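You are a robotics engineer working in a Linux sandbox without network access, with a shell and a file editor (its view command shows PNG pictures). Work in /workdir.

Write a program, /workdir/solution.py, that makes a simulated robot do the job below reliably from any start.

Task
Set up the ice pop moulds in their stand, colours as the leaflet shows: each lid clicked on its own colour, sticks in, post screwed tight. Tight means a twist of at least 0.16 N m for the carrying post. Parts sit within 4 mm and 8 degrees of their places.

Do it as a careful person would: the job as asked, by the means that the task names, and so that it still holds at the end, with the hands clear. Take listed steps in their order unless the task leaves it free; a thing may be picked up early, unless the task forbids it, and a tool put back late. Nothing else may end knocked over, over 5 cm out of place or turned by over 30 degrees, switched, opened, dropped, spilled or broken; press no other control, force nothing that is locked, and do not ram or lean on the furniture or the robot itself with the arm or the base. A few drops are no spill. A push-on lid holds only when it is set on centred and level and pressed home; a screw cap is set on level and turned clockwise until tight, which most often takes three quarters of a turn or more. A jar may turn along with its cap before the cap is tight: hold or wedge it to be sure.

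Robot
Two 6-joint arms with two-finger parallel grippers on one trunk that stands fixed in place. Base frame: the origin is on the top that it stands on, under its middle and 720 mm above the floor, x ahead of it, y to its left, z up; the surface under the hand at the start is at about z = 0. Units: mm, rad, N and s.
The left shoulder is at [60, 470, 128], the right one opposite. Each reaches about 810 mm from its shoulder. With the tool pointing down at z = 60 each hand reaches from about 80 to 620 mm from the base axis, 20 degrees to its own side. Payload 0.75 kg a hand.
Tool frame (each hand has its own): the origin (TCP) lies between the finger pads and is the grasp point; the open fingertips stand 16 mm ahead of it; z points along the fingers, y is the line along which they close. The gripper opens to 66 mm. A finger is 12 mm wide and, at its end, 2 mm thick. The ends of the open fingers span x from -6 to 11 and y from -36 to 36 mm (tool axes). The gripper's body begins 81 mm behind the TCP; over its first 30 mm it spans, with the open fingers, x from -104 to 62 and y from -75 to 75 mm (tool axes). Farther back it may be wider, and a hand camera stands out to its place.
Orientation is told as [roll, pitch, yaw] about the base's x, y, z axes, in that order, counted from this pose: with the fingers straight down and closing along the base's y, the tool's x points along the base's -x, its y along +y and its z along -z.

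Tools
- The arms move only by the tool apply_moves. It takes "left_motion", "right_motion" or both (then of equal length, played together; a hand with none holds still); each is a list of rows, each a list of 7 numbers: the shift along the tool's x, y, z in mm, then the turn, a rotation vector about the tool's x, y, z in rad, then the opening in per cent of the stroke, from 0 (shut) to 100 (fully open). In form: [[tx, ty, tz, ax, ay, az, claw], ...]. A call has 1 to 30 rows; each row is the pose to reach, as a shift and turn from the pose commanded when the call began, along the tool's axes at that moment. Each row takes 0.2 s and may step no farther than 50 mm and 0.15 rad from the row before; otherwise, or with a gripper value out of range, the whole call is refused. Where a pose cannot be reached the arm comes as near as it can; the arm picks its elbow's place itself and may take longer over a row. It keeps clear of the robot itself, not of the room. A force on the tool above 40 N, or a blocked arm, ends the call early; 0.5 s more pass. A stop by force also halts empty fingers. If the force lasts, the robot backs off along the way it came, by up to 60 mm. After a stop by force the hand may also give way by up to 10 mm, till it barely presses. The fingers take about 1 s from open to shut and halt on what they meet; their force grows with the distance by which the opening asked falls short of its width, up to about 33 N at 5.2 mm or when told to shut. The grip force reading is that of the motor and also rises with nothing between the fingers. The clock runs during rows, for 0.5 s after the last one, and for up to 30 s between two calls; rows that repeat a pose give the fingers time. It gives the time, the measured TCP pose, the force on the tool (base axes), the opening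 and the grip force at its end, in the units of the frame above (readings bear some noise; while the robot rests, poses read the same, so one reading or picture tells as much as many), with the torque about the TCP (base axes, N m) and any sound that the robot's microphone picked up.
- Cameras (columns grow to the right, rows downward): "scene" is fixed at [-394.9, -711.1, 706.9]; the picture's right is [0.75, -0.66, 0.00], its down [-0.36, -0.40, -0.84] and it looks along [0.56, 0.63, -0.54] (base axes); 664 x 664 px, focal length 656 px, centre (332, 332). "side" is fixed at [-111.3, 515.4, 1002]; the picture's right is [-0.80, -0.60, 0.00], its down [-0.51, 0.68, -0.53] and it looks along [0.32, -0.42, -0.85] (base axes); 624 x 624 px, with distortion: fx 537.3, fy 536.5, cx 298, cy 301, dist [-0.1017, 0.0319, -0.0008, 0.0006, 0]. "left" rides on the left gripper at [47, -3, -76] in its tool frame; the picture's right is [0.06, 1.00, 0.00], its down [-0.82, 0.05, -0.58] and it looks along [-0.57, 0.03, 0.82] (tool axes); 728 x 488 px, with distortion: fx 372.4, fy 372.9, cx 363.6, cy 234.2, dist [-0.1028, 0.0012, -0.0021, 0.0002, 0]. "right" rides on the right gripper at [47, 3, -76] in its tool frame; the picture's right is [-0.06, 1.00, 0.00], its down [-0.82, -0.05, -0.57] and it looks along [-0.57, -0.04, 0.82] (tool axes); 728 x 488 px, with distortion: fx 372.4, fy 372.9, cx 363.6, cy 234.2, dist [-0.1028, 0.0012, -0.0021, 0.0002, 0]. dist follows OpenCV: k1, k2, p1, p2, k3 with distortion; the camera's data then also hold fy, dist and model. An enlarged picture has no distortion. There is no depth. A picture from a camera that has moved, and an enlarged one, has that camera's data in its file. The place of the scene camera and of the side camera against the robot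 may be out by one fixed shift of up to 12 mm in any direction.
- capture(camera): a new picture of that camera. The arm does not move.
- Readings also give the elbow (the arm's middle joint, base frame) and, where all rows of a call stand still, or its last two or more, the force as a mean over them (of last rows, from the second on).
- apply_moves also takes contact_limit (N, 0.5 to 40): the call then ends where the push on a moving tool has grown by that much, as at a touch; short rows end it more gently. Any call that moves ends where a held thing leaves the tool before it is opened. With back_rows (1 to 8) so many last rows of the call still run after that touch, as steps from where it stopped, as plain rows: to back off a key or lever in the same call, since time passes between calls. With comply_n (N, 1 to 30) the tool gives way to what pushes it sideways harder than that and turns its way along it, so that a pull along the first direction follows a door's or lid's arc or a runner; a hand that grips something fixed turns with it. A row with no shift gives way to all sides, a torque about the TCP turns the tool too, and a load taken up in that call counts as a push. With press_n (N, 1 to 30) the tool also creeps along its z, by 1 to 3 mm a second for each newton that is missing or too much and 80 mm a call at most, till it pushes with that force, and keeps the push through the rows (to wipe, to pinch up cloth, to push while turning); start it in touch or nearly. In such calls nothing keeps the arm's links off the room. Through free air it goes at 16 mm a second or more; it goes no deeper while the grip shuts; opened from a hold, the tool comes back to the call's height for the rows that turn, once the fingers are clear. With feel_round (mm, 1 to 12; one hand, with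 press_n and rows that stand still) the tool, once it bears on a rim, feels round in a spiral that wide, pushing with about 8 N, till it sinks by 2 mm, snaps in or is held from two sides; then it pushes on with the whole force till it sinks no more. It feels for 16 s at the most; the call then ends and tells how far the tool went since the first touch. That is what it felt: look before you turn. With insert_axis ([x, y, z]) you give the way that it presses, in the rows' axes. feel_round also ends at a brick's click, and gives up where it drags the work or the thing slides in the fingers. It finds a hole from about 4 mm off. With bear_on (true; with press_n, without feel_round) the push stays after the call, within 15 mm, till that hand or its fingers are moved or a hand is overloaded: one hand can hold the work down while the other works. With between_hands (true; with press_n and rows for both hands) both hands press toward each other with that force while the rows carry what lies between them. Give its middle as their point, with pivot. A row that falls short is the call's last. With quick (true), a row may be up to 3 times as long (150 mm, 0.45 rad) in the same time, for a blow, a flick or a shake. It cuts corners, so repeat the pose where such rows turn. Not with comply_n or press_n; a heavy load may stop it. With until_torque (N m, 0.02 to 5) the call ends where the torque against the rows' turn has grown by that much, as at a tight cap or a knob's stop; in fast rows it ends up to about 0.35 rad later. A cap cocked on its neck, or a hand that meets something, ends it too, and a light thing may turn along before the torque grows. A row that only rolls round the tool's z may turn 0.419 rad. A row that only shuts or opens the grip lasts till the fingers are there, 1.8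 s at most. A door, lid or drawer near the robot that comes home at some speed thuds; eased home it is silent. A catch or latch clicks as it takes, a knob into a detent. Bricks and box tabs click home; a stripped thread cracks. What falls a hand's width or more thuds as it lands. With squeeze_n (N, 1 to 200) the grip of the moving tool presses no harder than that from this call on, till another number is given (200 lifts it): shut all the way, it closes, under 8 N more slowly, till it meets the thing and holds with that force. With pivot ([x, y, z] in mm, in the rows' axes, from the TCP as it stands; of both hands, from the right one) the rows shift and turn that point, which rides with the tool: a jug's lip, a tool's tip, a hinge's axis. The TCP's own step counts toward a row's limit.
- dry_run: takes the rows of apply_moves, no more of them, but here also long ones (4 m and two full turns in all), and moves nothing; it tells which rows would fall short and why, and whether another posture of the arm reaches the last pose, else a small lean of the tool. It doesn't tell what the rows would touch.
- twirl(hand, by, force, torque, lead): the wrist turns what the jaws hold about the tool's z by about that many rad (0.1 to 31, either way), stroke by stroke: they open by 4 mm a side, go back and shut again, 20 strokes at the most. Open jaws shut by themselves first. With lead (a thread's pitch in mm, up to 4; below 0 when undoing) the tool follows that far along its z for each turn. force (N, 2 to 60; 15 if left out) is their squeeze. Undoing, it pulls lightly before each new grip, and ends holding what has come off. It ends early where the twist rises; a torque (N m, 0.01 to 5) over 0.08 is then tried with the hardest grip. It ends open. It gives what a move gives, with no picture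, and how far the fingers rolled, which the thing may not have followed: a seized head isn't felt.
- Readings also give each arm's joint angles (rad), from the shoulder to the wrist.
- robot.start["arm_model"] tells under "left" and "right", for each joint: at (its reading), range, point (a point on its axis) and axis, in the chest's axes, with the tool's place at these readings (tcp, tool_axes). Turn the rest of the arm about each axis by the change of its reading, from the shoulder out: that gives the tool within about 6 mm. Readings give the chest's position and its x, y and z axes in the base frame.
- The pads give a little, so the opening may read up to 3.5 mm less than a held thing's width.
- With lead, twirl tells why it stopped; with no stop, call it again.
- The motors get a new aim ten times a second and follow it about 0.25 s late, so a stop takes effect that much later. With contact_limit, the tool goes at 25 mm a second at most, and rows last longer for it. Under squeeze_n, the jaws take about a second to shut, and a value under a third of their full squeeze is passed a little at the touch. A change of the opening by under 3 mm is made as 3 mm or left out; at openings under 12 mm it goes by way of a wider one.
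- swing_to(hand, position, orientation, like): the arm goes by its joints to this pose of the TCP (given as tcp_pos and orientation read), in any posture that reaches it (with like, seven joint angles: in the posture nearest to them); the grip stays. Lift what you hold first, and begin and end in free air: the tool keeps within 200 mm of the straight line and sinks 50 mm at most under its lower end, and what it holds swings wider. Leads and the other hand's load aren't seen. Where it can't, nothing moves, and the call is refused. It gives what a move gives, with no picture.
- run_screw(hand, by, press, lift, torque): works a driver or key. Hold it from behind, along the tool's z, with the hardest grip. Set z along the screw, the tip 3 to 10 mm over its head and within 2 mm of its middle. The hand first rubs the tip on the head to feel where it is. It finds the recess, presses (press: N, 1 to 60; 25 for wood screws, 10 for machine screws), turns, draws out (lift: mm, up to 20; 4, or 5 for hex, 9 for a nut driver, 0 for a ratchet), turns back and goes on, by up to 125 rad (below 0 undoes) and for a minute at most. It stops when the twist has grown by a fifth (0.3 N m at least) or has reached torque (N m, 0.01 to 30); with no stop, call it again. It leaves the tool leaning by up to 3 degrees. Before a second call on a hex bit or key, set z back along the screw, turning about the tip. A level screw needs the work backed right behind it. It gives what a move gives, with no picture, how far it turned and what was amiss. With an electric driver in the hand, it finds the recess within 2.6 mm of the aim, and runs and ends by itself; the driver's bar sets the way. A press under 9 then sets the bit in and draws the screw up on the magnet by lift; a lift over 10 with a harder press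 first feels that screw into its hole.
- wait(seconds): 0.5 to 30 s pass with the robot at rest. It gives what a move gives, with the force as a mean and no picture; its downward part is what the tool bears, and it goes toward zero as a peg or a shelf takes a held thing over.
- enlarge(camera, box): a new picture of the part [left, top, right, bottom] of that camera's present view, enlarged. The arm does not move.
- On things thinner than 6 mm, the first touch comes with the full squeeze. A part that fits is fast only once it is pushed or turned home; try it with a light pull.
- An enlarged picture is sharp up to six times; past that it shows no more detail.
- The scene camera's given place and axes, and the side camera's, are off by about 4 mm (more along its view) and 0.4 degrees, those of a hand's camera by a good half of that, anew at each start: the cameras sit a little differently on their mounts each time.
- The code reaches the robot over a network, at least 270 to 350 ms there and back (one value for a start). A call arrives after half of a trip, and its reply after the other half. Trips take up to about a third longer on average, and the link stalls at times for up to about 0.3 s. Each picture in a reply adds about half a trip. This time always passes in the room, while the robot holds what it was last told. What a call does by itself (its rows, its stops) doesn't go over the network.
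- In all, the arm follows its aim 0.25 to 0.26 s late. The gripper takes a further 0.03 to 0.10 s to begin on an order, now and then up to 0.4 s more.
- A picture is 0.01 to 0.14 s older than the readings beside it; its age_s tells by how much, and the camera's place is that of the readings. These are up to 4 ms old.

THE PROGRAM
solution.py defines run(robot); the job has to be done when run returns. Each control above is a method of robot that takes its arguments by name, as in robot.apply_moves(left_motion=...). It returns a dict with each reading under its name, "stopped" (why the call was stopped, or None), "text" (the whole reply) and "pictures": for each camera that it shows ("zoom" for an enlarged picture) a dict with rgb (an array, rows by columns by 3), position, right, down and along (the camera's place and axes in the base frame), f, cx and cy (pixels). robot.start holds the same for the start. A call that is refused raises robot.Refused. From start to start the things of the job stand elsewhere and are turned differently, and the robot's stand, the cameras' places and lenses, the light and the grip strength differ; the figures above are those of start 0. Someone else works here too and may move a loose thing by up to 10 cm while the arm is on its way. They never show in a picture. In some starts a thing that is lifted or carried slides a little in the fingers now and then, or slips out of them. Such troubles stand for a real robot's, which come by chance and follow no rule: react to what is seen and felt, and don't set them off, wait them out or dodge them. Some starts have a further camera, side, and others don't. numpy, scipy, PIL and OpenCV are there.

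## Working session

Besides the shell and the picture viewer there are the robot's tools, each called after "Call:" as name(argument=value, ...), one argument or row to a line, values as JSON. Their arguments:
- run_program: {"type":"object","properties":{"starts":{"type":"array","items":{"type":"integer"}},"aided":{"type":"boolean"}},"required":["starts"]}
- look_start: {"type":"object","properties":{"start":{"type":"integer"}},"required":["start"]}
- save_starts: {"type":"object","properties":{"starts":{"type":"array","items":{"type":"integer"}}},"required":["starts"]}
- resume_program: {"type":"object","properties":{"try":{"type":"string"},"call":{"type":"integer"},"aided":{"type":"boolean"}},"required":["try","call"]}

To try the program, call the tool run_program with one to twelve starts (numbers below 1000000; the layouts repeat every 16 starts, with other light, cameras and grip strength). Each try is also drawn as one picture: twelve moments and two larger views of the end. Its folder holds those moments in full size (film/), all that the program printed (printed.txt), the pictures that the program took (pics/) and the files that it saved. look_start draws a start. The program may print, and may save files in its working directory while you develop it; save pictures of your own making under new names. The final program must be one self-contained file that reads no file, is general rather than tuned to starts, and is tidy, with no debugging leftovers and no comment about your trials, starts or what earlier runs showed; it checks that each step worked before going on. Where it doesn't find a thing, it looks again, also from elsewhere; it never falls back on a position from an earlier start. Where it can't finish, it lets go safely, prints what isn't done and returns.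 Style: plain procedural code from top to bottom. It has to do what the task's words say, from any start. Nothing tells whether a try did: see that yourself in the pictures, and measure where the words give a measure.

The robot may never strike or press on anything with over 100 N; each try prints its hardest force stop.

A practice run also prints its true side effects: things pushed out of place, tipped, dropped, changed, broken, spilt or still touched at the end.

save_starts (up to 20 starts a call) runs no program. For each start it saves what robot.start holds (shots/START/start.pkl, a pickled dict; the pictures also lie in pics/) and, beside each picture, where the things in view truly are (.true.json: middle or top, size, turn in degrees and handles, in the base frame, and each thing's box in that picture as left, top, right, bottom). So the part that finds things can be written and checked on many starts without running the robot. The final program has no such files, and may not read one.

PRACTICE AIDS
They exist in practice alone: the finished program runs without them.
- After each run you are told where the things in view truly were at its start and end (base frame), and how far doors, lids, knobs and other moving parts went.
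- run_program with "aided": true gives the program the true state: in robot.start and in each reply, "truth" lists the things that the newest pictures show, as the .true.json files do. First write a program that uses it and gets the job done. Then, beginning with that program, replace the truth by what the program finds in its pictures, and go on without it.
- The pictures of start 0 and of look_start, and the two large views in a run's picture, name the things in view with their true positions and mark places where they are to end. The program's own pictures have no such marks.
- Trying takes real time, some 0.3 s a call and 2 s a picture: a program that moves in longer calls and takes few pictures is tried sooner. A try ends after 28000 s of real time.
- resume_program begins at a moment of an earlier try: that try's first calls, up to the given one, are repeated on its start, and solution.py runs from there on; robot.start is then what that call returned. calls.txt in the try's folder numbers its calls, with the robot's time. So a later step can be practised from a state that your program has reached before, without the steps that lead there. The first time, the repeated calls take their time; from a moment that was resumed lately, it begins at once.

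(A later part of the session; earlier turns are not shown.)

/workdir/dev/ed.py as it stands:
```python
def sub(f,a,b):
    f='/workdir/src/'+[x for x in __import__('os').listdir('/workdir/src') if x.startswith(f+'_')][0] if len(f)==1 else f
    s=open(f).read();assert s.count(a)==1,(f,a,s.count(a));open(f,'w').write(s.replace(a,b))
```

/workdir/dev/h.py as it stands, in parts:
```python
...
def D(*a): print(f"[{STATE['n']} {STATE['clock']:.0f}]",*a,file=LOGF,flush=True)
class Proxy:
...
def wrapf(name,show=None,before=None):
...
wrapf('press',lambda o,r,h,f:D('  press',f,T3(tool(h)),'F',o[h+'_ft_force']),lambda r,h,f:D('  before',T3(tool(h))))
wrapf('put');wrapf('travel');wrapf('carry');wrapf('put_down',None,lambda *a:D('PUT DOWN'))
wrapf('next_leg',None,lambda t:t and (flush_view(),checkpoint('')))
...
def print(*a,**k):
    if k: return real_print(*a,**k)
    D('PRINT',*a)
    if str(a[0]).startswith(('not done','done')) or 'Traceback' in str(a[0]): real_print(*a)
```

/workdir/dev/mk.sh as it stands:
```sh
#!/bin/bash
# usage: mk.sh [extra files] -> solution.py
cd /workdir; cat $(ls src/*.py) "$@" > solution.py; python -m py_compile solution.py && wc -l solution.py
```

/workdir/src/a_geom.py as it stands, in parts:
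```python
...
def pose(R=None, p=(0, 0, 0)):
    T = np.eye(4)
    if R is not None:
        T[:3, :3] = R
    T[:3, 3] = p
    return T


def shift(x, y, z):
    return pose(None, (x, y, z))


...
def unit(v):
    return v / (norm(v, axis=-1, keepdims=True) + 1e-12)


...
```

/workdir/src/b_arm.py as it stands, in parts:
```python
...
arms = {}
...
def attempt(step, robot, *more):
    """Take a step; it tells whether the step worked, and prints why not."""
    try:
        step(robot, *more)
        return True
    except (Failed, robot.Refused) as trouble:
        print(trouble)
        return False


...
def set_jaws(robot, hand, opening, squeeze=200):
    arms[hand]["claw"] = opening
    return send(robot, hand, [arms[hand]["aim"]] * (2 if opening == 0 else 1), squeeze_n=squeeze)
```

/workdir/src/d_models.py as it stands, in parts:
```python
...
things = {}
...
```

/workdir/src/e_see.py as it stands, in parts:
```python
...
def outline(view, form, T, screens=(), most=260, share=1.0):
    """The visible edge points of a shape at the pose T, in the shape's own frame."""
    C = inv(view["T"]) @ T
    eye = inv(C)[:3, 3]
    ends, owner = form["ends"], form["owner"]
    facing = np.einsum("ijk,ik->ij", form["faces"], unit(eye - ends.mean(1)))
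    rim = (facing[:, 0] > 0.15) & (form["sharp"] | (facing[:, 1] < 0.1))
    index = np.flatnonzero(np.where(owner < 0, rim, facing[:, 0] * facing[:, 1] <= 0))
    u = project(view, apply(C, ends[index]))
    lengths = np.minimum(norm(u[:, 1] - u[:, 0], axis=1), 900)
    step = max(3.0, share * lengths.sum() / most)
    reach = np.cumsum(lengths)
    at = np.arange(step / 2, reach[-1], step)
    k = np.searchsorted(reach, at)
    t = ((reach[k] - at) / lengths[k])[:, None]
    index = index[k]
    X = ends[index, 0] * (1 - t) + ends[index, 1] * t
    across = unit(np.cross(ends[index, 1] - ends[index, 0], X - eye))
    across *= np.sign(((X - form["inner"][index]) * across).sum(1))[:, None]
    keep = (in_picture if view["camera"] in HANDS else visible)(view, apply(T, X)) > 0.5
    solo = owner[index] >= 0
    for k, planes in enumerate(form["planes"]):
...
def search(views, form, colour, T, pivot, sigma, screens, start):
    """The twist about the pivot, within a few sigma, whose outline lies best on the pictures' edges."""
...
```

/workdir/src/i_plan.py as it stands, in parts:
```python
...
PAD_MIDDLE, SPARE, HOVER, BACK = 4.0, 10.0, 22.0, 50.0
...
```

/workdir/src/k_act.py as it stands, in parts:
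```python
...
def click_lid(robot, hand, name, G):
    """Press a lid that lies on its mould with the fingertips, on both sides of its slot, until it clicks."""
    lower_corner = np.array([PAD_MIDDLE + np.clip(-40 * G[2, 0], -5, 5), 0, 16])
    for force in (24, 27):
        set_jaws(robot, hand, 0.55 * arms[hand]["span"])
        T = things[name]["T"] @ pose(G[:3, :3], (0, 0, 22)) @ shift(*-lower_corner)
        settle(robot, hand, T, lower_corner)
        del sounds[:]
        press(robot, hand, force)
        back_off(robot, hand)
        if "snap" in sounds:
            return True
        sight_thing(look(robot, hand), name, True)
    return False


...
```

```bash
cd /workdir; awk '/plan blue lid/{f=1} f' runs/041_start26/dev.txt | grep -v -e 'stops so' -e CHECKP -e line_up -e 'pick$' -e 'jaws' | cut -c1-130 | head -95 | awk 'NR>8'
```

```text
[478 1204]     fit lid q0.76 n112 seen0.57 [-0.   0.  -0.1] [-0.3  0.7 -0. ]
[478 1204]   load True [ 6.4 -0.7 26.5] axis [ -8.1   5.9 -56.4]
[480 1209]   settle [ 0.2  0.3 -1. ] F [3.9 9.6 2.5]
[481 1210]   lower 1 -> 0.3 True F [ 1.4  1.8 -1.4]
[481 1210]   before (233.8,-35.4,116.6|-179.8 t170.1)
[483 1215]   press 22 (235.9,-34.0,115.4|-180.0 t167.2) F [2.4, 3.4, 29.3]
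[483 1215] let_go
[486 1218]     fit capped q0.82 n121 seen0.57 [ 2.1  1.1 -1.4] [-0.   0.9  1.7]
[489 1225]   settle [ 0.1  0.5 -0.7] F [3.5 8.1 1.2]
[489 1225]   before (241.1,-33.0,125.8|-178.1 t170.8)
[491 1229]   press 24 (242.6,-32.8,124.2|-178.2 t167.8) F [-0.2, 0.6, 30.9]
[493 1232]     fit capped q0.84 n125 seen0.57 [-1.  -0.2 -0.9] [-0.5  0.4  1.5]
[495 1236]   settle [ 0.1 -0.9 -0.1] F [-1.7 -5.7 -4.4]
[495 1236]   before (239.7,-34.3,127.0|-178.4 t170.6)
[497 1240]   press 27 (242.3,-32.6,124.3|-178.5 t167.0) F [0.4, 1.2, 35.8]
[499 1243]     fit capped q0.86 n128 seen0.57 [-0.3  0.  -1.3] [-0.2  0.4  1.8]
[499 1243] FAILED in put the blue lid did not click
[499 1243] PRINT the blue lid did not click
[499 1243] plan blue lid (232.3,-32.3,87.7|-88.1 t0.5) 1.5 left x-5 blue mould (232.3,-32.3,87.7|-88.1 t0.5)
[506 1267]     fit capped q0.83 n125 seen0.58 [ 0.1  1.3 -1.5] [-0.5  0.7  1.3]
[508 1271]     fit capped q0.78 n120 seen0.59 [ 0.7 -0.3 -1. ] [0.3 0.9 2. ]
[510 1275]   settle [0.2 1.2 0.8] F [-1.8  8.8 -3.6]
[514 1281]     fit lid q0.80 n121 seen0.58 [ 1.4  0.  -2.6] [-0.1  2.2  0.3]
[514 1281]   load True [ 7.3 -0.  24.3] axis [ -7.1   0.1 -56.9]
[514 1281]     fit mould q0.64 n82 seen0.28 [-0.9  0.4 -0.6] [ 0.1 -0.6 -0.1]
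[516 1286]   settle [0.4 0.8 0.4] F [-3.9 14.6 -6.8]
[517 1286]     fit lid q0.79 n121 seen0.59 [ 0.1 -0.  -0.2] [-0.   0.3 -0. ]
[517 1286]   load True [ 7.4 -0.  24.1] axis [ -7.4   0.1 -56.8]
[518 1289]   settle [-0.5 -0.6 -0. ] F [ 1.8 -9.5  2.4]
[519 1290]   lower 1 -> 1.6 True F [-3.4  9.3 -3.9]
[519 1290]   before (236.7,-30.8,114.9|-179.7 t172.6)
[521 1295]   press 22 (238.0,-32.4,112.8|-179.6 t171.0) F [1.6, -8.2, 27.2]
[521 1295] let_go
[524 1300]     fit capped q0.83 n124 seen0.57 [ 1.3 -2.2 -1.1] [ 0.2  1.1 -1.4]
[527 1306]   settle [-0.1 -0.7  0.2] F [ 3.  -7.5  0.5]
[527 1306]   before (241.1,-34.0,127.0|179.0 t173.7)
[529 1310]   press 24 (241.9,-34.3,122.0|179.1 t171.8) F [1.8, -7.0, 31.4]
[530 1313]   !! apply_moves None {'heard': 'snap'}
[530 1313] plan purple lid (88.1,-120.4,-1.4|15.5 t1.3) 0.5 right y0 purple mould (233.9,-118.2,87.9|90.0 t1.0)
[536 1334]     fit lid q0.96 n160 seen0.64 [-2.4 -0.8  1. ] [-1.1  1.6 -0. ]
[538 1338]     fit lid q0.02 n4 seen0.64 [ 0.4 -1.   0.2] [ 0.  -0.  -0.2]
[538 1338]     fit lid q0.16 n26 seen0.63 [ 1.5 -1.5  2.5] [-0.1 -0.   1.4]
[539 1341] FAILED in pick the purple lid is not between the fingers
[539 1341] PRINT the purple lid is not between the fingers
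[539 1341] plan purple lid (85.4,-121.4,-0.4|15.5 t2.1) 0.5 right y0 purple mould (233.9,-118.2,87.9|-90.0 t1.0)
[543 1355]     fit lid q0.02 n4 seen0.64 [ 2.5  0.7 -0.1] [0.  0.  0.3]
[543 1355]     fit lid q0.05 n8 seen0.64 [-0.3  0.1  0. ] [-0.2 -0.2  1.7]
[543 1355] LOST purple lid False
[543 1355] FAILED in pick the purple lid is not where it was
[543 1355] PRINT the purple lid is not where it was
[543 1355] find_again
[548 1367]     fit lid q0.97 n89 seen0.62 [-0.3  0.3  0.1] [-0.1  0.   0.1]
[548 1367]     fit lid q0.97 n163 seen0.62 [-0.4  0.2 -2.4] [-5.5 -1.7 -0.3]
[548 1367]   recall purple lid (136.3,-140.6,0.1|12.1 t0.1)
[548 1367] plan purple lid (136.3,-140.6,0.1|12.1 t0.1) 0.5 right y0 purple mould (233.9,-118.2,87.9|90.0 t1.0)
[550 1374]     fit lid q0.97 n160 seen0.63 [-1.  -0.1 -0.1] [-0.4  2.4 -0.4]
[552 1377]     fit lid q0.88 n146 seen0.64 [-0.1 -0.4 -1.2] [ 0.6 -1.2 -0.1]
[554 1381]   settle [-0.8 -0.2 -0.4] F [0.9 2.6 0. ]
[559 1392]     fit lid q0.84 n128 seen0.58 [ 0.3  0.1 -1.1] [ 0.3  1.6 -0. ]
[559 1392]   load True [ 3.8  0.1 24.6] axis [ -1.4   0.2 -57.3]
[559 1392]     fit mould q0.97 n156 seen0.36 [-0.2  0.  -1.5] [-1.1  0.8  0.1]
[561 1398]   settle [-0.3  0.4  0. ] F [3.5 6.9 1.5]
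[562 1398]     fit lid q0.89 n136 seen0.58 [-0.   0.1  0.9] [-0.1 -1.6  0.2]
[562 1398]   load True [ 3.3  0.2 25.5] axis [  0.2   0.2 -57.3]
[563 1400]   settle [0.7 0.3 0.5] F [4.6 7.2 1.5]
[564 1402]   lower 1 -> 1.7 True F [3.7 8.8 4.7]
[564 1402]   before (233.8,-114.4,114.7|-89.7 t179.9)
[565 1406]   !! apply_moves None {'heard': 'snap'}
[566 1407]   press 22 (234.6,-114.6,112.4|-89.7 t177.8) F [0.1, -0.4, 28.7]
[566 1407] let_go
[569 1410]     fit capped q0.89 n134 seen0.58 [ 0.5 -0.5 -0.3] [-0.8 -0.3  0.2]
[569 1410] plan stick 1 (192.7,-285.0,7.0|-86.9 t0.0) 2.1 right y10 green lid (234.6,50.5,40.7|-90.3 t1.3)
[572 1422]     fit stick q0.95 n57 seen0.67 [0.8 1.1 2. ] [ 0.7 -0.6  0.2]
[574 1425]     fit stick q0.82 n76 seen0.67 [-0.4 -0.4 -2. ] [ 1.   0.  -1.6]
[575 1428]   settle [-0.5 -0.4 -0.8] F [ 2.5  0.7 -0.6]
[580 1442]     fit stick q0.82 n88 seen0.75 [-0.  -0.  -0.6] [-0.3 -0.4  0.4]
[580 1442]   load True [-12.    0.4  97.3] axis [ 10.   -0.2 -56.4]
[580 1442]     fit capped q0.91 n77 seen0.40 [0.7 2.5 0.3] [-0.1  0.   0. ]
[583 1449]   settle [-0.3 -0.4  2.1] F [ -4.6 -11.8  -6.6]
[584 1449]   !! enlarge None {'2.23 times; it has an f, cx and cy of its own': ''}
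[584 1449]     fit stick q0.84 n163 seen0.74 [ 0.   0.2 -0.3] [ 0.2 -0.2 -0.1]
[584 1449]   load True [-12.2   0.3  97. ] axis [ 10.2  -0.1 -56.4]
[584 1449]     fit capped q0.82 n142 seen0.33 [ 0.8 -0.3 -1.3] [0.6 0.1 0.3]
[586 1453]   settle [-0.   0.1  0.3] F [ 3.1 11.5  4.6]
[587 1455]   lower 57.0 -> 57.5 True F [ 5.3 14.1  5.9]
[588 1459]   lower 0 -> -1.3 True F [-1.3 -7.5 -4.8]
[588 1459] let_go
```

```bash
cd /workdir; cat > dev/lids.py <<'E'
import glob,re,sys
for d in sorted(sum((glob.glob(f'/workdir/runs/{a}*') for a in sys.argv[1:]),[])):
    L=open(d+'/dev.txt').read().split('\n');cur=None;out=[]
    for l in L:
        m=re.search(r'plan (\w+) (\w+) .* (left|right) (\S+) (\w+)',l)
        if m:
            cur=[f'{m[1][:3]}:{m[3][0]}{m[4]}'] if m[2]=='lid' and m[5]!='None' else None
            if cur: out.append(cur)
        if cur is None: continue
        if 'snap' in l and '!!' in l: cur.append('*')
        m=re.search(r'press (\d+).*, ([-\d.]+)\]',l)
        if m: cur.append(f'p{m[1]}/{float(m[2]):.0f}')
    print(d[-11:],' | '.join(' '.join(c) for c in out))
E
python dev/lids.py 036 037 04
```

```text
036_start21 
036_start22 
036_start34 
036_start35 
037_start21 red:ly0 * p22/27 | yel:ry0 * p22/28 | gre:ly0 * p22/28 | pur:ry0 | pur:ry0 | pur:ry0 * p22/29 | ora:rx0 * p22/30 | blu:lx-5 * p22/28
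037_start22 red:ry10 * p22/30 | ora:rx-5 * p22/29 | yel:ry0 * p22/27 | gre:ry-5 * p22/29 | blu:lx-5 | blu:lx-5 | blu:lx-5 | blu:lx-5 | pur:ry0 * p22/27
037_start34 yel:ry0 * p22/27 | gre:ly0 | gre:ly0 p22/28 * p24/33 | pur:ry0 * p22/26 | blu:lx-5 * p22/28 | ora:lx-5 * p22/28 | red:ly-10 * p22/26
037_start35 red:ry-10 * p22/28 | yel:rx0 * p22/27 | gre:ry-5 * p22/28 | blu:rx-5 * p22/30 | pur:ry0 * p22/30 | ora:rx16
040_start23 red:ly0 * p22/28 | yel:ry0 * p22/28 | gre:ly0 * p22/26 | pur:ry0 * p22/27 | blu:lx-5 * p22/28 | ora:lx-5 * p22/27
040_start24 red:ry10 * p22/30 | ora:rx-5 * p22/29 | yel:ry0 * p22/29 | gre:ry-5 * p22/29 | blu:rx-5 * p22/29 | pur:ry0 * p22/29
040_start25 red:ly0 * p22/29 | yel:ry0 * p22/29 | gre:ly0 * p22/26 | pur:ry0 | pur:ry1 p22/29 * p24/31 | ora:lx-5 * p22/26 | blu:lx-5 * p22/24
040_start48 red:lx0 * p22/28 | yel:ry-5 * p22/27 | gre:ly0 * p22/28 | pur:ry0 * p22/27 | blu:lx-5 * p22/29 | ora:lx-5 * p22/28
041_start26 red:ry-10 * p22/30 | ora:rx-5 * p22/28 | yel:ry-10 * p22/29 | gre:ry-5 * p22/29 | blu:rx-5 p22/29 p24/31 p27/36 | blu:lx-5 p22/27 p24/31 * | pur:ry0 | pur:ry0 | pur:ry0 * p22/29
041_start27 red:ly0 * p22/28 | yel:rx0 * p22/28 | pur:ry0 * p22/28 | gre:ly0 * p22/26 | blu:lx-5 * p22/25 | ora:lx-5 * p22/29
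041_start28 ora:rx-5 | ora:rx-5 | ora:rx-5 * p22/27 | yel:ry0 * p22/28 | gre:rx5 p22/29 * p24/34 | blu:rx-5 * p22/28 | pur:ry0 * p22/27 | red:ly0 * p22/26
041_start29 yel:rx0 * p22/29 | gre:ly0 * p22/28 | pur:ry0 * p22/28 | red:ly0 * p22/26 | ora:lx-5 * p22/26 | blu:rx16 p22/30 p24/31 *
042_start30 red:ly0 * p22/27 | yel:ry0 * p22/28 | gre:ly0 * p22/28 | pur:ry0 * p22/28 | ora:lx-5 * p22/28 | blu:lx-5 * p22/28
042_start31 red:ry-10 * p22/28 | ora:rx-5
042_start51 red:ry-10 * p22/28 | yel:ry0 * p22/27 | gre:ry-5 * p22/28 | blu:rx-5 * p22/27 | pur:ry0 | pur:rx0 | pur:ry0 * p22/28 | ora:rx10 * p22/30
042_start54 red:ry10 * p22/29 | ora:rx-5 * p22/29 | yel:ry0 * p22/27 | gre:ry-5 | gre:ry-5 * p22/25 | pur:ry0 * p22/28 | blu:lx-5 p22/26 p24/32 *
```

```bash
cd /workdir; grep -B8 -A8 'did not get there' runs/041_start27/dev.txt | grep -v -e CHECKP -e PRINT| cut -c1-330 | head -18; echo; grep -B7 -A4 'FAILED.*did not get there' runs/042_start30/dev.txt | grep -v -e CHECKP -e PRINT| cut -c1-200; echo;  sed -n '/plan post/,/let_go/p' runs/042_start30/dev.txt | grep -v -e 'stops so' -e CHECKP -e PRINT -e line_up -e 'pick$' -e roll | cut -c1-130 | head -24
```

```text
[485 1203] let_go
[486 1204]   jaws left 66.0 -> 66.0 0.1
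[488 1206]     fit capped q0.86 n129 seen0.58 [ 0.1 -0.3 -1.7] [0.5 0.5 0.1]
[488 1206] plan orange lid (86.4,-345.5,-0.3|8.4 t0.0) 3.6 right x16 None (110.0,-90.0,0.0|-90.0 t0.0)
[488 1206] pick
[494 1228]     fit lid q0.99 n140 seen0.54 [ 2.3 -2.1  0.3] [ 0.2 -0.2 -0.3]
[495 1230]   !! apply_moves None {'right hand out of reach, approached as far as the arm can': "row 3 (row 3: the arm would meet the robot's body; short by 8.0 mm and 0.0 rad)"}
[497 1232] FAILED in pick the right hand did not get there (None)
[497 1232] plan orange lid (88.7,-347.5,-0.0|8.1 t0.3) 4.9 right x16 None (110.0,-90.0,0.0|-90.0 t0.0)
[497 1232] pick
[499 1238]     fit lid q0.99 n135 seen0.52 [-0.3 -0.1  0. ] [-0.5  1.2  0. ]
[501 1241]     fit lid q1.00 n135 seen0.37 [ 0.1 -0.3 -1.2] [-0.8 -0.4  0.8]
[503 1245]   settle [-0.3  0.3 -0.2] F [-1.8  0.6  0.7]
[504 1247]   jaws right 0 -> 56.9 32.4
[505 1249] line_up

[171 490] let_go
[172 492]   jaws left 42.0 -> 41.8 0.1
[174 494]     fit mould q0.91 n146 seen0.62 [-0.4  0.1  0.7] [ 1.1 -0.1  0.2]
[174 494] plan purple mould (421.4,58.3,-1.9|86.1 t0.5) 0.0 left y0 stand (236.9,-13.0,8.7|-89.7 t0.0)
[174 494] pick
[177 503]     fit mould q0.98 n172 seen0.67 [0.2 0.7 1. ] [0.1 0.1 1.2]
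[178 507] FAILED in pick the left hand did not get there (None)
[178 507] plan purple mould (421.4,59.2,-0.9|87.3 t0.5) 0.0 left y-5 stand (236.9,-13.0,8.7|90.3 t0.0)
[178 507] pick

[66 194] plan post (121.8,-35.1,7.8|167.3 t86.1) 3.8 left y76 stand (276.0,71.0,68.0|0.3 t0.0)
[70 235]     fit post q0.79 n139 seen0.67 [ 1.9  1.6 -2.8] [ 0.5  0.2 -1.6]
[70 235] FAILED in pick there is no room for that grip on the post
[70 235] plan post (121.8,-33.6,4.4|164.0 t85.7) 6.7 left y76 stand (276.0,71.0,68.0|0.3 t0.0)
[72 241]     fit post q0.82 n145 seen0.68 [-0.1  0.8  0.6] [-0.1 -0.2 -0. ]
[74 245]     fit post q0.75 n124 seen0.64 [0.2 0.7 0.4] [0.7 0.4 0. ]
[75 248]   settle [ 0.3 -0.3  1.1] F [ 0.1  0.2 -0.2]
[76 250]   jaws left 0 -> 14.9 33.6
[77 252] plan post (111.0,-32.0,25.1|153.7 t85.1) 3.6 left y76 stand (276.0,71.0,68.0|45.3 t0.0)
[81 263]     fit post q0.82 n120 seen0.57 [-1.1 -0.2 -0.7] [0.1 0.4 0.5]
[81 263]   load True [-62.5  -0.7  26.5] axis [ 55.4   0.4 -14.4]
[81 263]     fit stand q0.87 n66 seen0.05 [0.2 1.5 1.8] [ 0.4  0.1 -0.3]
[84 269]   settle [-0.1 -1.   0.1] F [ -0.4 -13.3  -2.2]
[85 269]     fit post q0.82 n120 seen0.57 [-0.   0.  -0.1] [-0.   0.  -0.1]
[85 269]   load True [-62.5  -0.7  26.4] axis [ 55.4   0.4 -14.5]
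[85 269]     fit stand q0.97 n90 seen0.05 [ 0.2 -0.5  2.3] [-0.  -0.2  0.1]
[86 272]   settle [-0.2  0.8 -0.1] F [ 0.3  3.4 -2.7]
[87 274]   lower -1 -> 0.1 True F [ 0.7  2.4 -2.8]
[87 274] let_go
```

```bash
cd /workdir; python - <<'E'
exec(open('dev/ed.py').read())
sub('e','''    lengths = np.minimum(norm(u[:, 1] - u[:, 0], axis=1), 900)''','''    lengths = np.clip(norm(u[:, 1] - u[:, 0], axis=1), 1e-3, 900)''')
sub('e','''    at = np.arange(step / 2, reach[-1], step)
''','''    at = np.linspace(0, reach[-1], 2 * int(reach[-1] / step) + 3)[1::2]
''')
sub('b','''    except (Failed, robot.Refused) as trouble:
        print(trouble)''','''    except (Failed, robot.Refused, ArithmeticError, LookupError, ValueError, cv2.error) as trouble:
        print(trouble)''')
sub('k','''    lower_corner = np.array([PAD_MIDDLE + np.clip(-40 * G[2, 0], -5, 5), 0, 16])
    for force in (24, 27):
        set_jaws(robot, hand, 0.55 * arms[hand]["span"])
        T = things[name]["T"] @ pose(G[:3, :3], (0, 0, 22)) @ shift(*-lower_corner)
''','''    across = G[:3, 1].round()
    ahead = unit(G[:3, 2] - G[:3, 2] @ across * across)
    R = np.c_[np.cross(across, ahead), across, ahead]
    lower_corner = np.array([PAD_MIDDLE + np.clip(-40 * R[2, 0], -5, 5), 0, 16])
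    for force, aside in ((24, 0), (27, 3), (27, -3), (30, 0)):
        set_jaws(robot, hand, 0.55 * arms[hand]["span"])
        T = things[name]["T"] @ pose(R, (0, 0, 22)) @ shift(aside, 0, 0) @ shift(*-lower_corner)
''')
sub('dev/h.py','''            raise
        if show''','''            raise
        except Exception as e:
            if not hasattr(e,'told'):
                import traceback;e.told=1;D('CRASH',repr(e),''.join(traceback.format_tb(e.__traceback__)[-3:]))
            raise
        if show''')
sub('dev/h.py',"wrapf('put');wrapf('travel');wrapf('carry');","wrapf('put');wrapf('travel');wrapf('carry');wrapf('park');")
E
cat > dev/drop.py <<'E'

DROP=dict(p=dict(post=.4,mould=.3,lid=.3,stick=.3),armed=False,rng=None,count=collections.Counter())
def arm_drop(robot,hand,*a):
    if DROP['rng'] is None: DROP['rng']=np.random.default_rng(int(abs(robot.start['pictures']['scene']['position'][0])*1000))
    n=arms[hand]['holds']
    DROP['armed']=DROP['count'][n]<1 and DROP['rng'].random()<DROP['p'][things[n]['kind']]
wrapf('line_up',None,arm_drop)
real_getattr=Proxy.__getattr__
def dropping(s,k):
    f=real_getattr(s,k)
    if k!='apply_moves': return f
    def g(**kw):
        key=next(x for x in kw if x.endswith('_motion'));rows=kw[key];hand=key[:-7]
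        if not (DROP['armed'] and arms[hand]['holds'] and len(rows)>5): return f(**kw)
        if len(rows)==18 and DROP['rng'].random()<.4: return f(**kw)
        DROP['armed']=False;DROP['count'][arms[hand]['holds']]+=1
        i=int(DROP['rng'].integers(0,len(rows)-3));w=min(100,100*(arms[hand]['span']+12)/66)
        rows=[r[:6]+[0 if j<i else w] for j,r in enumerate(rows[:i+2])]
        D('DROP',arms[hand]['holds'],'row',i)
        o=f(**{key:rows});D('  dropped at',o[hand+'_tcp_pos'])
        o=dict(f(**{key:[[0]*6+[0]]*2}));o['stopped']='dropped'
        return o
    return g
Proxy.__getattr__=dropping
E
dev/mk.sh dev/h.py dev/drop.py
```

```text
2327 solution.py
```

Call:
run_program(
  starts=[47,49,50,52],
)

```text
start 47: the program ran to its end; ended at 4009 s after 1349 calls; force stops 0; side effects: none; picture: runs/043_start47/film.png
truly, at the start (base frame, mm): red mould middle [104.0, 122.0, 44.0], turned 9.0 degrees; pop stick middle [260.0, -305.0, 61.0], turned -98.0 degrees; orange mould middle [156.0, 272.0, 44.0], turned 176.0 degrees; pop stick middle [254.0, -349.0, 61.0], turned -98.0 degrees; yellow mould middle [413.0, 40.0, 44.0], turned -155.0 degrees; pop stick middle [247.0, -394.0, 61.0], turned -98.0 degrees; green mould middle [443.0, 360.0, 44.0], turned -154.0 degrees; pop stick middle [216.0, -298.0, 61.0], turned -98.0 degrees; blue mould middle [411.0, 224.0, 44.0], turned 130.0 degrees; pop stick middle [210.0, -343.0, 61.0], turned -98.0 degrees; purple mould middle [108.0, -75.0, 44.0], turned -95.0 degrees; pop stick middle [204.0, -388.0, 61.0], turned -98.0 degrees; red lid middle [363.0, -370.0, 9.0], turned -76.0 degrees; orange lid middle [376.0, -451.0, 9.0], turned -162.0 degrees; yellow lid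 middle [342.0, -234.0, 9.0], turned -28.0 degrees; green lid middle [414.0, -211.0, 9.0], turned -76.0 degrees
truly, at the end (base frame, mm): red mould middle [315.0, 55.0, 52.0], turned 90.0 degrees; pop stick middle [315.0, 55.0, 94.0], turned -89.0 degrees; orange mould middle [314.0, -31.0, 52.0], turned 90.0 degrees; pop stick middle [111.0, 58.0, 4.0], turned 150.0 degrees; yellow mould middle [460.0, 21.0, 13.0], turned 80.0 degrees; pop stick middle [483.0, -486.0, 10.0], turned 14.0 degrees; green mould middle [236.0, 55.0, 52.0], turned -90.0 degrees; pop stick middle [225.0, -30.0, 93.0], turned -90.0 degrees; blue mould middle [237.0, -29.0, 52.0], turned 90.0 degrees; pop stick middle [269.0, -174.0, 66.0], turned 0.0 degrees; purple mould middle [234.0, -115.0, 52.0], turned -90.0 degrees; pop stick middle [236.0, 55.0, 94.0], turned -90.0 degrees; red lid middle [315.0, 55.0, 98.0], turned 91.0 degrees; orange lid middle [314.0, -31.0, 98.0], turned 90.0 degrees; yellow lid middle [342.0, -234.0, 9.0], turned -28.0 degrees; green lid middle [236.0, 55.0, 98.0], turned -90.0 degrees
not done: the post is not screwed tight; the orange lid has no stick; the yellow mould is not in its slot; the yellow lid is not clicked on; the yellow lid has no stick; the blue lid has no stick; the purple lid has no stick

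start 49: the program ran to its end; ended at 4097 s after 1383 calls; force stops 1, the hardest at 40 N; side effects: none; picture: runs/043_start49/film.png
truly, at the start (base frame, mm): red mould middle [489.0, 274.0, 44.0], turned -87.0 degrees; pop stick middle [270.0, -247.0, 61.0], turned -82.0 degrees; orange mould middle [395.0, 111.0, 44.0], turned 102.0 degrees; pop stick middle [276.0, -291.0, 61.0], turned -82.0 degrees; yellow mould middle [435.0, 207.0, 44.0], turned 174.0 degrees; pop stick middle [282.0, -336.0, 61.0], turned -82.0 degrees; green mould middle [220.0, 485.0, 44.0], turned -171.0 degrees; pop stick middle [226.0, -253.0, 61.0], turned -82.0 degrees; blue mould middle [397.0, 446.0, 44.0], turned 44.0 degrees; pop stick middle [233.0, -297.0, 61.0], turned -82.0 degrees; purple mould middle [120.0, 284.0, 44.0], turned 154.0 degrees; pop stick middle [239.0, -342.0, 61.0], turned -82.0 degrees; red lid middle [379.0, -263.0, 9.0], turned -74.0 degrees; orange lid middle [151.0, -282.0, 9.0], turned 124.0 degrees; yellow lid middle [345.0, -461.0, 9.0], turned -141.0 degrees; green lid middle [410.0, -83.0, 9.0], turned -121.0 degrees
truly, at the end (base frame, mm): red mould middle [313.0, 104.0, 53.0], turned 90.0 degrees; pop stick middle [317.0, -205.0, 28.0], turned 102.0 degrees; orange mould middle [315.0, 19.0, 52.0], turned 90.0 degrees; pop stick middle [35.0, -247.0, 10.0], turned 50.0 degrees; yellow mould middle [316.0, -64.0, 52.0], turned 90.0 degrees; pop stick middle [81.0, -135.0, 4.0], turned -77.0 degrees; green mould middle [237.0, 106.0, 52.0], turned -90.0 degrees; pop stick middle [379.0, -191.0, 4.0], turned -9.0 degrees; blue mould middle [235.0, 20.0, 52.0], turned -90.0 degrees; pop stick middle [293.0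, 139.0, 66.0], turned 129.0 degrees; purple mould middle [235.0, -66.0, 52.0], turned 90.0 degrees; pop stick middle [416.0, 208.0, 4.0], turned 167.0 degrees; red lid middle [325.0, 104.0, 97.0], turned -90.0 degrees; orange lid middle [315.0, 19.0, 98.0], turned -88.0 degrees; yellow lid middle [316.0, -64.0, 98.0], turned -90.0 degrees; green lid middle [224.0, 106.0, 96.0], turned -90.0 degrees
not done: the red lid has no stick; the orange lid has no stick; the yellow lid has no stick; the green lid has no stick; the blue lid has no stick; the purple lid has no stick

start 50: the program ran to its end; ended at 2387 s after 804 calls; force stops 0; side effects: none; picture: runs/043_start50/film.png
truly, at the start (base frame, mm): red mould middle [395.0, 516.0, 44.0], turned -53.0 degrees; pop stick middle [96.0, -141.0, 61.0], turned -78.0 degrees; orange mould middle [433.0, 239.0, 44.0], turned 59.0 degrees; pop stick middle [105.0, -185.0, 61.0], turned -78.0 degrees; yellow mould middle [409.0, 148.0, 44.0], turned -53.0 degrees; pop stick middle [114.0, -229.0, 61.0], turned -78.0 degrees; green mould middle [431.0, 346.0, 44.0], turned -107.0 degrees; pop stick middle [52.0, -150.0, 61.0], turned -78.0 degrees; blue mould middle [99.0, 238.0, 44.0], turned 123.0 degrees; pop stick middle [62.0, -194.0, 61.0], turned -78.0 degrees; purple mould middle [181.0, 364.0, 44.0], turned -114.0 degrees; pop stick middle [71.0, -238.0, 61.0], turned -78.0 degrees; red lid middle [533.0, -326.0, 9.0], turned 54.0 degrees; orange lid middle [163.0, -352.0, 9.0], turned 111.0 degrees; yellow lid middle [335.0, -317.0, 9.0], turned 87.0 degrees; green lid middle [404.0, 33.0, 9.0], turned 164.0 degrees
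truly, at the end (base frame, mm): red mould middle [316.0, 155.0, 52.0], turned -90.0 degrees; pop stick middle [316.0, 154.0, 94.0], turned 91.0 degrees; orange mould middle [399.0, 101.0, 13.0], turned 50.0 degrees; pop stick middle [176.0, -133.0, 4.0], turned 93.0 degrees; yellow mould middle [315.0, -14.0, 52.0], turned -90.0 degrees; pop stick middle [112.0, -231.0, 61.0], turned -79.0 degrees; green mould middle [235.0, 155.0, 52.0], turned 90.0 degrees; pop stick middle [52.0, -151.0, 61.0], turned -79.0 degrees; blue mould middle [235.0, 69.0, 52.0], turned 90.0 degrees; pop stick middle [235.0, 155.0, 94.0], turned -91.0 degrees; purple mould middle [236.0, -16.0, 52.0], turned -90.0 degrees; pop stick middle [235.0, 69.0, 94.0], turned -90.0 degrees; red lid middle [316.0, 155.0, 98.0], turned -91.0 degrees; orange lid middle [163.0, -352.0, 9.0], turned 111.0 degrees; yellow lid middle [348.0, -229.0, 9.0], turned 142.0 degrees; green lid middle [235.0, 155.0, 98.0], turned -90.0 degrees
not done: the orange mould is not in its slot; the orange lid is not clicked on; the orange lid has no stick; the yellow lid is not clicked on; the yellow lid has no stick; the purple lid is not clicked on; the purple lid has no stick

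start 52: the program ran to its end; ended at 3382 s after 1173 calls; force stops 0; side effects: none; picture: runs/043_start52/film.png
truly, at the start (base frame, mm): red mould middle [421.0, 30.0, 44.0], turned 107.0 degrees; pop stick middle [228.0, -272.0, 61.0], turned -84.0 degrees; orange mould middle [433.0, 215.0, 44.0], turned -21.0 degrees; pop stick middle [233.0, -316.0, 61.0], turned -84.0 degrees; yellow mould middle [452.0, 337.0, 44.0], turned 144.0 degrees; pop stick middle [238.0, -361.0, 61.0], turned -84.0 degrees; green mould middle [96.0, 324.0, 44.0], turned -127.0 degrees; pop stick middle [185.0, -276.0, 61.0], turned -84.0 degrees; blue mould middle [279.0, 490.0, 44.0], turned 163.0 degrees; pop stick middle [189.0, -321.0, 61.0], turned -84.0 degrees; purple mould middle [147.0, 168.0, 44.0], turned -111.0 degrees; pop stick middle [194.0, -366.0, 61.0], turned -84.0 degrees; red lid middle [93.0, -335.0, 9.0], turned 161.0 degrees; orange lid middle [357.0, -338.0, 9.0], turned -70.0 degrees; yellow lid middle [420.0, -57.0, 9.0], turned 33.0 degrees; green lid middle [44.0, -188.0, 9.0], turned -88.0 degrees
truly, at the end (base frame, mm): red mould middle [314.0, 104.0, 52.0], turned 90.0 degrees; pop stick middle [315.0, 21.0, 94.0], turned -89.0 degrees; orange mould middle [315.0, 21.0, 52.0], turned -90.0 degrees; pop stick middle [157.0, 31.0, 4.0], turned 28.0 degrees; yellow mould middle [315.0, -64.0, 52.0], turned 90.0 degrees; pop stick middle [235.0, 105.0, 94.0], turned 89.0 degrees; green mould middle [235.0, 105.0, 52.0], turned 90.0 degrees; pop stick middle [179.0, -7.0, 40.0], turned 76.0 degrees; blue mould middle [235.0, 20.0, 52.0], turned -90.0 degrees; pop stick middle [314.0, 104.0, 94.0], turned 89.0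 degrees; purple mould middle [234.0, -66.0, 52.0], turned -90.0 degrees; pop stick middle [88.0, 44.0, 7.0], turned 92.0 degrees; red lid middle [314.0, 104.0, 98.0], turned 89.0 degrees; orange lid middle [315.0, 21.0, 98.0], turned 91.0 degrees; yellow lid middle [315.0, -64.0, 98.0], turned 90.0 degrees; green lid middle [235.0, 105.0, 98.0], turned 90.0 degrees
not done: the yellow lid has no stick; the blue lid has no stick; the purple lid has no stick
```

```bash
cd /workdir; cat > dev/ev2.sh <<'E'
#!/bin/bash
# usage: ev2.sh RUNDIR : story of troubles
grep -e FAILED -e '!! [as]' -e LOST -e REFUSED -e CRASH -e 'PUT' -e 'PRINT no ' -e DROP -e 'dropped at' -e 'recall .* (' /workdir/runs/$1/dev.txt | grep -v -e "'heard'" -e 'torque grew' -e "None {'stops so far" -e 'slipped out' -e ' DROP ' | sed -e 's/FAILED in//' -e 's/^\[\([0-9]*\) [0-9]*\] */\1 /' | cut -c1-110
E
chmod +x dev/ev2.sh; for s in 47 50; do echo == $s; dev/ev2.sh 043_start$s | grep -v stick; done
```

```text
== 47
83 PRINT no hand can take the post as it lies
83 LOST post True
93 recall post (49.5,72.2,8.6|61.9 t86.5)
99 pick there is no room for that grip on the post
109 dropped at [245.8, -13.7, 201.4]
111 LOST post True
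123 recall post (349.9,153.0,8.7|-109.8 t86.5)
123 PRINT no hand can take the post as it lies
123 LOST post True
176 find_again the post cannot be found
230 find_again the post cannot be found
241 dropped at [349.8, -65.8, 225.6]
243 LOST yellow mould True
248 recall yellow mould (413.6,29.3,7.7|-100.0 t85.7)
250 recall post (253.1,21.1,7.3|-95.0 t86.1)
293 dropped at [414.6, 219.6, 201.3]
295 LOST blue mould True
301 recall blue mould (413.2,222.4,-1.0|129.7 t0.6)
361 PRINT no hand can take the yellow mould as it lies
361 LOST yellow mould True
366 recall yellow mould (413.1,30.8,7.4|-100.3 t86.1)
366 PRINT no hand can take the yellow mould as it lies
366 LOST yellow mould True
372 recall yellow mould (413.2,30.2,6.5|-100.3 t86.0)
372 PRINT no hand can take the yellow mould as it lies
372 LOST yellow mould True
378 recall yellow mould (413.4,30.5,6.6|-100.3 t86.0)
389 dropped at [378.5, -302.0, 155.0]
391 LOST red lid True
395 recall red lid (400.9,-290.0,1.5|162.0 t0.2)
482 dropped at [254.2, -487.6, 129.8]
484 LOST blue lid True
489 recall blue lid (252.7,-491.2,2.0|172.1 t0.2)
567 dropped at [258.8, -9.8, 235.6]
736 dropped at [259.4, -155.5, 262.8]
869 line_up the blue lid is not where it was
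873 dropped at [386.8, -123.5, 276.1]
888 dropped at [210.2, -371.5, 229.0]
941 line_up the blue lid is not where it was
944 dropped at [335.6, -490.7, 283.2]
1008 line_up the green lid is not where it was
== 50
86 dropped at [278.9, -132.7, 160.2]
88 LOST post True
95 recall post (324.0,-74.5,7.8|-44.1 t86.0)
228 dropped at [365.1, 102.0, 225.5]
230 LOST orange mould True
235 recall orange mould (368.6,128.2,7.7|-130.7 t85.8)
295 put the green mould did not go in
302 dropped at [237.1, 163.4, 106.0]
305 put the green mould did not go in
319 PRINT no hand can take the orange mould as it lies
319 LOST orange mould True
324 recall orange mould (369.1,127.9,7.6|-130.6 t85.4)
324 PRINT no hand can take the orange mould as it lies
324 LOST orange mould True
328 recall orange mould (369.4,127.9,7.3|-130.5 t85.4)
328 PRINT no hand can take the orange mould as it lies
328 LOST orange mould True
332 recall orange mould (369.2,128.3,7.3|-130.5 t85.4)
345 dropped at [115.8, -28.5, 152.7]
347 LOST red lid True
352 recall red lid (185.4,-20.6,-0.4|1.5 t0.1)
392 dropped at [386.0, -189.4, 174.1]
394 LOST yellow lid True
399 recall yellow lid (352.1,-230.6,19.3|141.9 t179.9)
413 !! apply_moves stopped in row 2 (left hand): the held thing left the tool; the commanded pose is now the m
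416 pick the fingers did not close on the green lid
430 dropped at [194.0, -13.2, 142.9]
432 LOST purple lid True
438 recall purple lid (58.1,-39.3,17.0|58.7 t179.7)
444 pick there is no room for that grip on the green lid
456 LOST green lid True
461 recall green lid (398.9,44.2,-0.7|126.1 t0.3)
531 PRINT no hand can take the yellow lid as it lies
531 LOST yellow lid True
531 PRINT no hand can take the purple lid as it lies
531 LOST purple lid True
538 recall yellow lid (350.1,-229.9,16.8|141.2 t179.7)
543 recall purple lid (60.7,-41.1,18.3|57.4 t179.9)
543 PRINT no hand can take the yellow lid as it lies
543 LOST yellow lid True
543 PRINT no hand can take the purple lid as it lies
543 LOST purple lid True
549 recall yellow lid (350.9,-230.6,16.8|141.8 t179.5)
554 recall purple lid (59.9,-38.9,17.2|57.9 t179.7)
554 PRINT no hand can take the yellow lid as it lies
554 LOST yellow lid True
554 PRINT no hand can take the purple lid as it lies
554 LOST purple lid True
560 recall yellow lid (350.5,-230.7,16.6|141.5 t179.5)
565 recall purple lid (60.3,-39.0,17.3|58.4 t179.8)
576 dropped at [46.8, -146.1, 224.8]
771 dropped at [193.3, -93.2, 222.9]
```

```bash
cd /workdir; for s in 49 52; do echo == $s; dev/ev2.sh 043_start$s | awk '{k=$0; sub(/^[0-9]* /,"",k); if(c[k]++<1 || $0~/dropped/) print}' | grep -v LOST; done; for s in 47 50; do echo == $s; dev/ev2.sh 043_start$s | awk '{k=$0; sub(/^[0-9]* /,"",k); if(c[k]++<1 || $0~/dropped/) print}' | grep -v LOST | grep stick; done
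```

```text
== 49
271 dropped at [310.2, 109.2, 198.7]
279 recall red mould (364.9,121.3,6.9|-67.6 t86.4)
305 pick there is no room for that grip on the red mould
305 PRINT no hand can take the red mould as it lies
310 recall red mould (364.1,122.1,5.7|-67.6 t85.7)
440 dropped at [112.7, -88.3, 48.5]
448 recall green lid (111.5,-82.0,0.7|59.1 t0.1)
568 dropped at [148.9, -34.3, 200.1]
578 recall orange lid (148.4,-39.5,-0.4|26.1 t0.1)
624 dropped at [242.6, -199.2, 235.4]
632 recall stick 1 (355.3,-246.3,3.2|-15.9 t90.2)
641 dropped at [276.1, -220.8, 230.0]
696 find_again the stick 2 cannot be found
783 dropped at [312.3, 105.5, 252.5]
834 find_again the stick 3 cannot be found
936 put the stick 4 did not go in
975 line_up the red lid is not where it was
1014 PUT DOWN
1029 put the stick 4 did not stay in its place
1080 find_again the stick 4 cannot be found
1103 put the stick 5 did not go in
1112 recall stick 4 (369.1,150.6,62.4|113.1 t90.0)
1140 dropped at [310.8, 105.1, 249.6]
1188 find_again the stick 5 cannot be found
1281 !! apply_moves stopped in row 6 (left hand): the force on the tool passed its limit at 40 N (the readings
1284 put the stick 6 did not go in
1302 put the stick 6 did not stay in its place
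1311 recall stick 6 (142.4,-132.3,3.1|102.7 t90.2)
1321 !! apply_moves stopped in row 5 (right hand): the held thing left the tool; the commanded pose is now the
1328 recall stick 6 (135.6,-122.9,2.8|102.8 t90.1)
1328 PRINT no hand can take the stick 1 as it lies
1328 PRINT no hand can take the stick 4 as it lies
1328 PRINT no hand can take the stick 6 as it lies
1333 recall stick 1 (371.8,-243.9,3.2|-8.5 t90.1)
1341 recall stick 4 (428.4,263.4,2.6|166.7 t90.1)
1348 recall stick 6 (135.5,-123.4,2.9|102.9 t90.1)
1357 dropped at [36.3, -141.5, 37.3]
1366 recall stick 6 (135.9,-122.6,2.9|102.5 t90.1)
1371 recall stick 1 (373.7,-245.1,4.1|-8.5 t90.0)
1377 recall stick 6 (134.0,-123.0,3.3|102.5 t90.1)
1381 recall stick 1 (373.1,-244.7,4.0|-8.6 t90.1)
== 52
83 dropped at [434.1, -112.3, 146.4]
90 recall post (473.7,-49.3,8.3|-42.1 t86.2)
269 dropped at [302.6, 363.0, 303.2]
277 recall blue mould (314.6,459.5,19.8|55.3 t85.7)
409 dropped at [200.8, 80.4, 155.3]
420 recall green lid (168.5,169.2,-1.1|169.2 t0.3)
628 dropped at [225.7, 16.0, 234.5]
681 find_again the stick 1 cannot be found
689 dropped at [250.5, -94.5, 261.1]
721 recall stick 1 (256.0,-118.9,3.6|-97.7 t90.1)
775 find_again the stick 2 cannot be found
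923 dropped at [224.2, 98.9, 228.6]
930 recall stick 4 (179.5,-10.7,3.5|30.1 t90.1)
968 dropped at [222.5, 89.8, 229.8]
976 recall stick 5 (28.8,45.0,3.8|-89.0 t90.0)
1105 put the stick 1 did not go in
1135 PRINT no hand can take the stick 4 as it lies
1135 PRINT no hand can take the stick 5 as it lies
1141 recall stick 4 (28.6,47.0,3.3|-89.7 t90.1)
1146 recall stick 5 (178.1,-11.6,3.2|28.2 t90.1)
1150 recall stick 4 (28.2,44.2,3.3|-87.2 t90.0)
1161 recall stick 5 (178.6,-12.0,3.3|28.2 t90.1)
1165 recall stick 4 (29.5,47.7,3.4|-89.7 t90.0)
1170 recall stick 5 (177.8,-11.0,3.0|28.2 t90.0)
== 47
621 find_again the stick 1 cannot be found
637 put the stick 2 did not go in
791 find_again the stick 3 cannot be found
812 put the stick 4 did not go in
879 recall stick 4 (415.3,-199.3,4.1|-6.0 t90.0)
897 recall stick 5 (143.7,-549.5,3.8|-64.3 t89.6)
916 put the stick 6 did not go in
951 recall stick 6 (148.7,-548.6,26.3|-65.3 t90.0)
1032 pick there is no room for that grip on the stick 4
1037 pick the stick 5 is not where it was
1048 recall stick 5 (151.6,-205.5,3.7|98.0 t89.9)
1098 find_again the stick 5 cannot be found
1098 PRINT no hand can take the stick 4 as it lies
1129 recall stick 5 (414.0,-193.5,3.1|-5.2 t89.9)
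1138 recall stick 4 (416.4,-197.6,1.1|-5.9 t89.2)
1201 recall stick 5 (415.7,-197.7,3.3|-5.9 t90.2)
1248 find_again the stick 4 cannot be found
1332 pick there is no room for that grip on the stick 5
1332 PRINT no hand can take the stick 5 as it lies
1338 recall stick 5 (81.3,12.5,2.7|-30.2 t90.1)
1347 recall stick 5 (81.4,13.1,2.8|-30.3 t90.0)
== 50
623 find_again the stick 1 cannot be found
779 recall stick 4 (128.1,-136.5,3.6|-87.2 t90.1)
```

```bash
cd /workdir; cat dev/why.py; sed -n 1,200p runs/043_start47/dev.txt | awk '/survey/{f=1} f' | grep -v -e 'stops so' -e CHECKP | cut -c1-140 | head -22; grep 'plan post' runs/04[0-2]*/dev.txt | awk -F: '!s[$1]++' | cut -c6-120; python dev/show.py 043_start47:60-83 -c 4 -s 0.45
```

```text
exec(open('/workdir/dev/lib.py').read())
def gd(G): return f"{'xy'[int(abs(G[1,1])>.5)]}{np.degrees(np.arctan2(G[2,0],-G[2,2])):.0f}"
f=sys.argv[1];f=f if f.endswith('pkl') else sorted(glob.glob(f'/workdir/runs/{f}/ck*.pkl'))[0]
c=pickle.load(open(f,'rb'));things.update({n:dict(t,form=FORMS[t['kind']]) for n,t in c['things'].items()});arms.update(c['arms']);open_views.update(c['open'])
name=sys.argv[2];kind=things[name]['kind'];place=place_of(name)
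for h,G,w,co in grips(kind):
    P=probes(kind,place,G);q=joints_for(h,P);lee=leeway(h,q)
    if lee.min()>-0.15 and P[0,2,2]<-0.2:
        cl={n:min(gap(hand_shape(round(w+10)),T,t['form'],t['T']) for T in P) for n,t in things.items() if n!=name}
        print(h,gd(G),'yaw',round(np.degrees(heading(P[0]@pose(FINGERS_DOWN)))),'lee',lee.round(2),q[lee.argmin()].round(1),{n:round(v) for n,v in cl.items() if v<5},round(min(clearance(h,T,w+10,None,[name]) for T in P),1))
[64 181] survey {'left': array([-0.1,  0.5, -0.2,  1. ,  0.9, -2.3]), 'right': array([ 0.9,  0.8, -1.2, -2.8,  1.6, -2.1])} {'robot': '(0.0,
[64 181] plan post (326.6,-508.2,8.3|60.2 t86.5) 5.6 right y-90 None (49.3,72.1,7.8|60.1 t86.1)
[64 181] pick
[68 224]     fit post q0.97 n173 seen0.69 [ 0.2 -1.7  2.4] [-0.7 -1.1  1.7]
[70 227]     fit post q0.85 n155 seen0.70 [-0.8 -0.2  0. ] [-0.1  0.1  0. ]
[70 227]   settle [ 0.5  0.  -0.4] F [-3.3  1.4 -2.6]
[71 230]   jaws right 0 -> 14.8 33.5
[72 232] line_up
[76 244]     fit post q0.91 n112 seen0.47 [ 0.1 -0.   0.4] [-0.1 -0.1  0.2]
[76 244]   load True [72.6  0.3  9.2] axis [-57.3  -0.2  -0.2]
[77 247]   settle [-0.4  0.2 -1.6] F [ 0.   0.5 -3.3]
[78 247]     fit post q0.97 n118 seen0.47 [ 0.1 -0.  -0. ] [-0.1 -0.1  0. ]
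[78 247]   load True [72.7  0.3  9.3] axis [-57.3  -0.3  -0.3]
[79 250]   settle [-0.1  0.1 -0.3] F [-1.8 -2.  -4. ]
[80 251]   lower -1 -> -0.1 True F [-1.  -6.8 -1.9]
[80 251] let_go
[81 253]   jaws right 26.0 -> 25.8 0.1
[83 255]     fit post q0.98 n170 seen0.66 [-0.3 -0.6 -4.6] [-0.3 -1.3  0.2]
[83 255] PRINT no hand can take the post as it lies
[83 255] LOST post True
[83 255] find_again
[93 288]     fit post q0.87 n119 seen0.94 [-3.1  2.1  0.4] [ 0.1  0.3 -5.6]
040_start23/dev.txt:[68 202] plan post (122.5,-74.3,7.5|-14.7 t86.1) 5.0 right y76 stand (277.7,69.1,68.0|30.1 t0.0
040_start24/dev.txt:[71 212] plan post (288.5,-359.0,7.3|71.0 t86.1) 5.9 right y-60 stand (274.6,-32.6,68.0|89.6 t0
040_start25/dev.txt:[67 193] plan post (409.1,-136.3,7.6|-48.2 t86.2) 3.6 right y68 stand (277.0,68.7,68.0|135.0 t0
040_start48/dev.txt:[73 219] plan post (270.3,-490.8,7.6|117.4 t86.2) 3.3 right y51 stand (275.8,68.9,68.0|104.6 t0
041_start26/dev.txt:[66 190] plan post (517.8,-409.2,7.9|-145.2 t86.2) 3.2 right y51 stand (273.5,-32.7,68.0|89.9 t
041_start27/dev.txt:[72 212] plan post (107.6,-184.4,7.5|-164.8 t86.1) 3.6 right y68 stand (275.0,71.0,68.0|135.3 t
041_start28/dev.txt:[69 194] plan post (368.9,-299.4,7.6|-159.8 t86.2) 4.2 right y76 stand (271.4,-29.3,68.0|150.1 
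041_start29/dev.txt:[71 204] plan post (243.2,-280.4,8.3|162.7 t86.0) 3.0 right y52 stand (272.4,73.0,68.0|90.2 t0.
042_start30/dev.txt:[66 194] plan post (121.8,-35.1,7.8|167.3 t86.1) 3.8 left y76 stand (276.0,71.0,68.0|0.3 t0.0)
042_start31/dev.txt:[69 204] plan post (327.8,-511.4,8.0|58.6 t85.7) 5.5 right y-52 stand (272.1,-28.2,68.0|90.3 t0
042_start51/dev.txt:[73 212] plan post (119.8,6.7,7.0|138.3 t86.1) 3.8 left y68 stand (277.2,-30.0,68.0|-45.3 t0.0)
042_start54/dev.txt:[72 206] plan post (472.8,-63.9,7.0|-153.3 t85.6) 3.6 left y68 stand (276.9,-24.5,68.0|-44.3 t0
```

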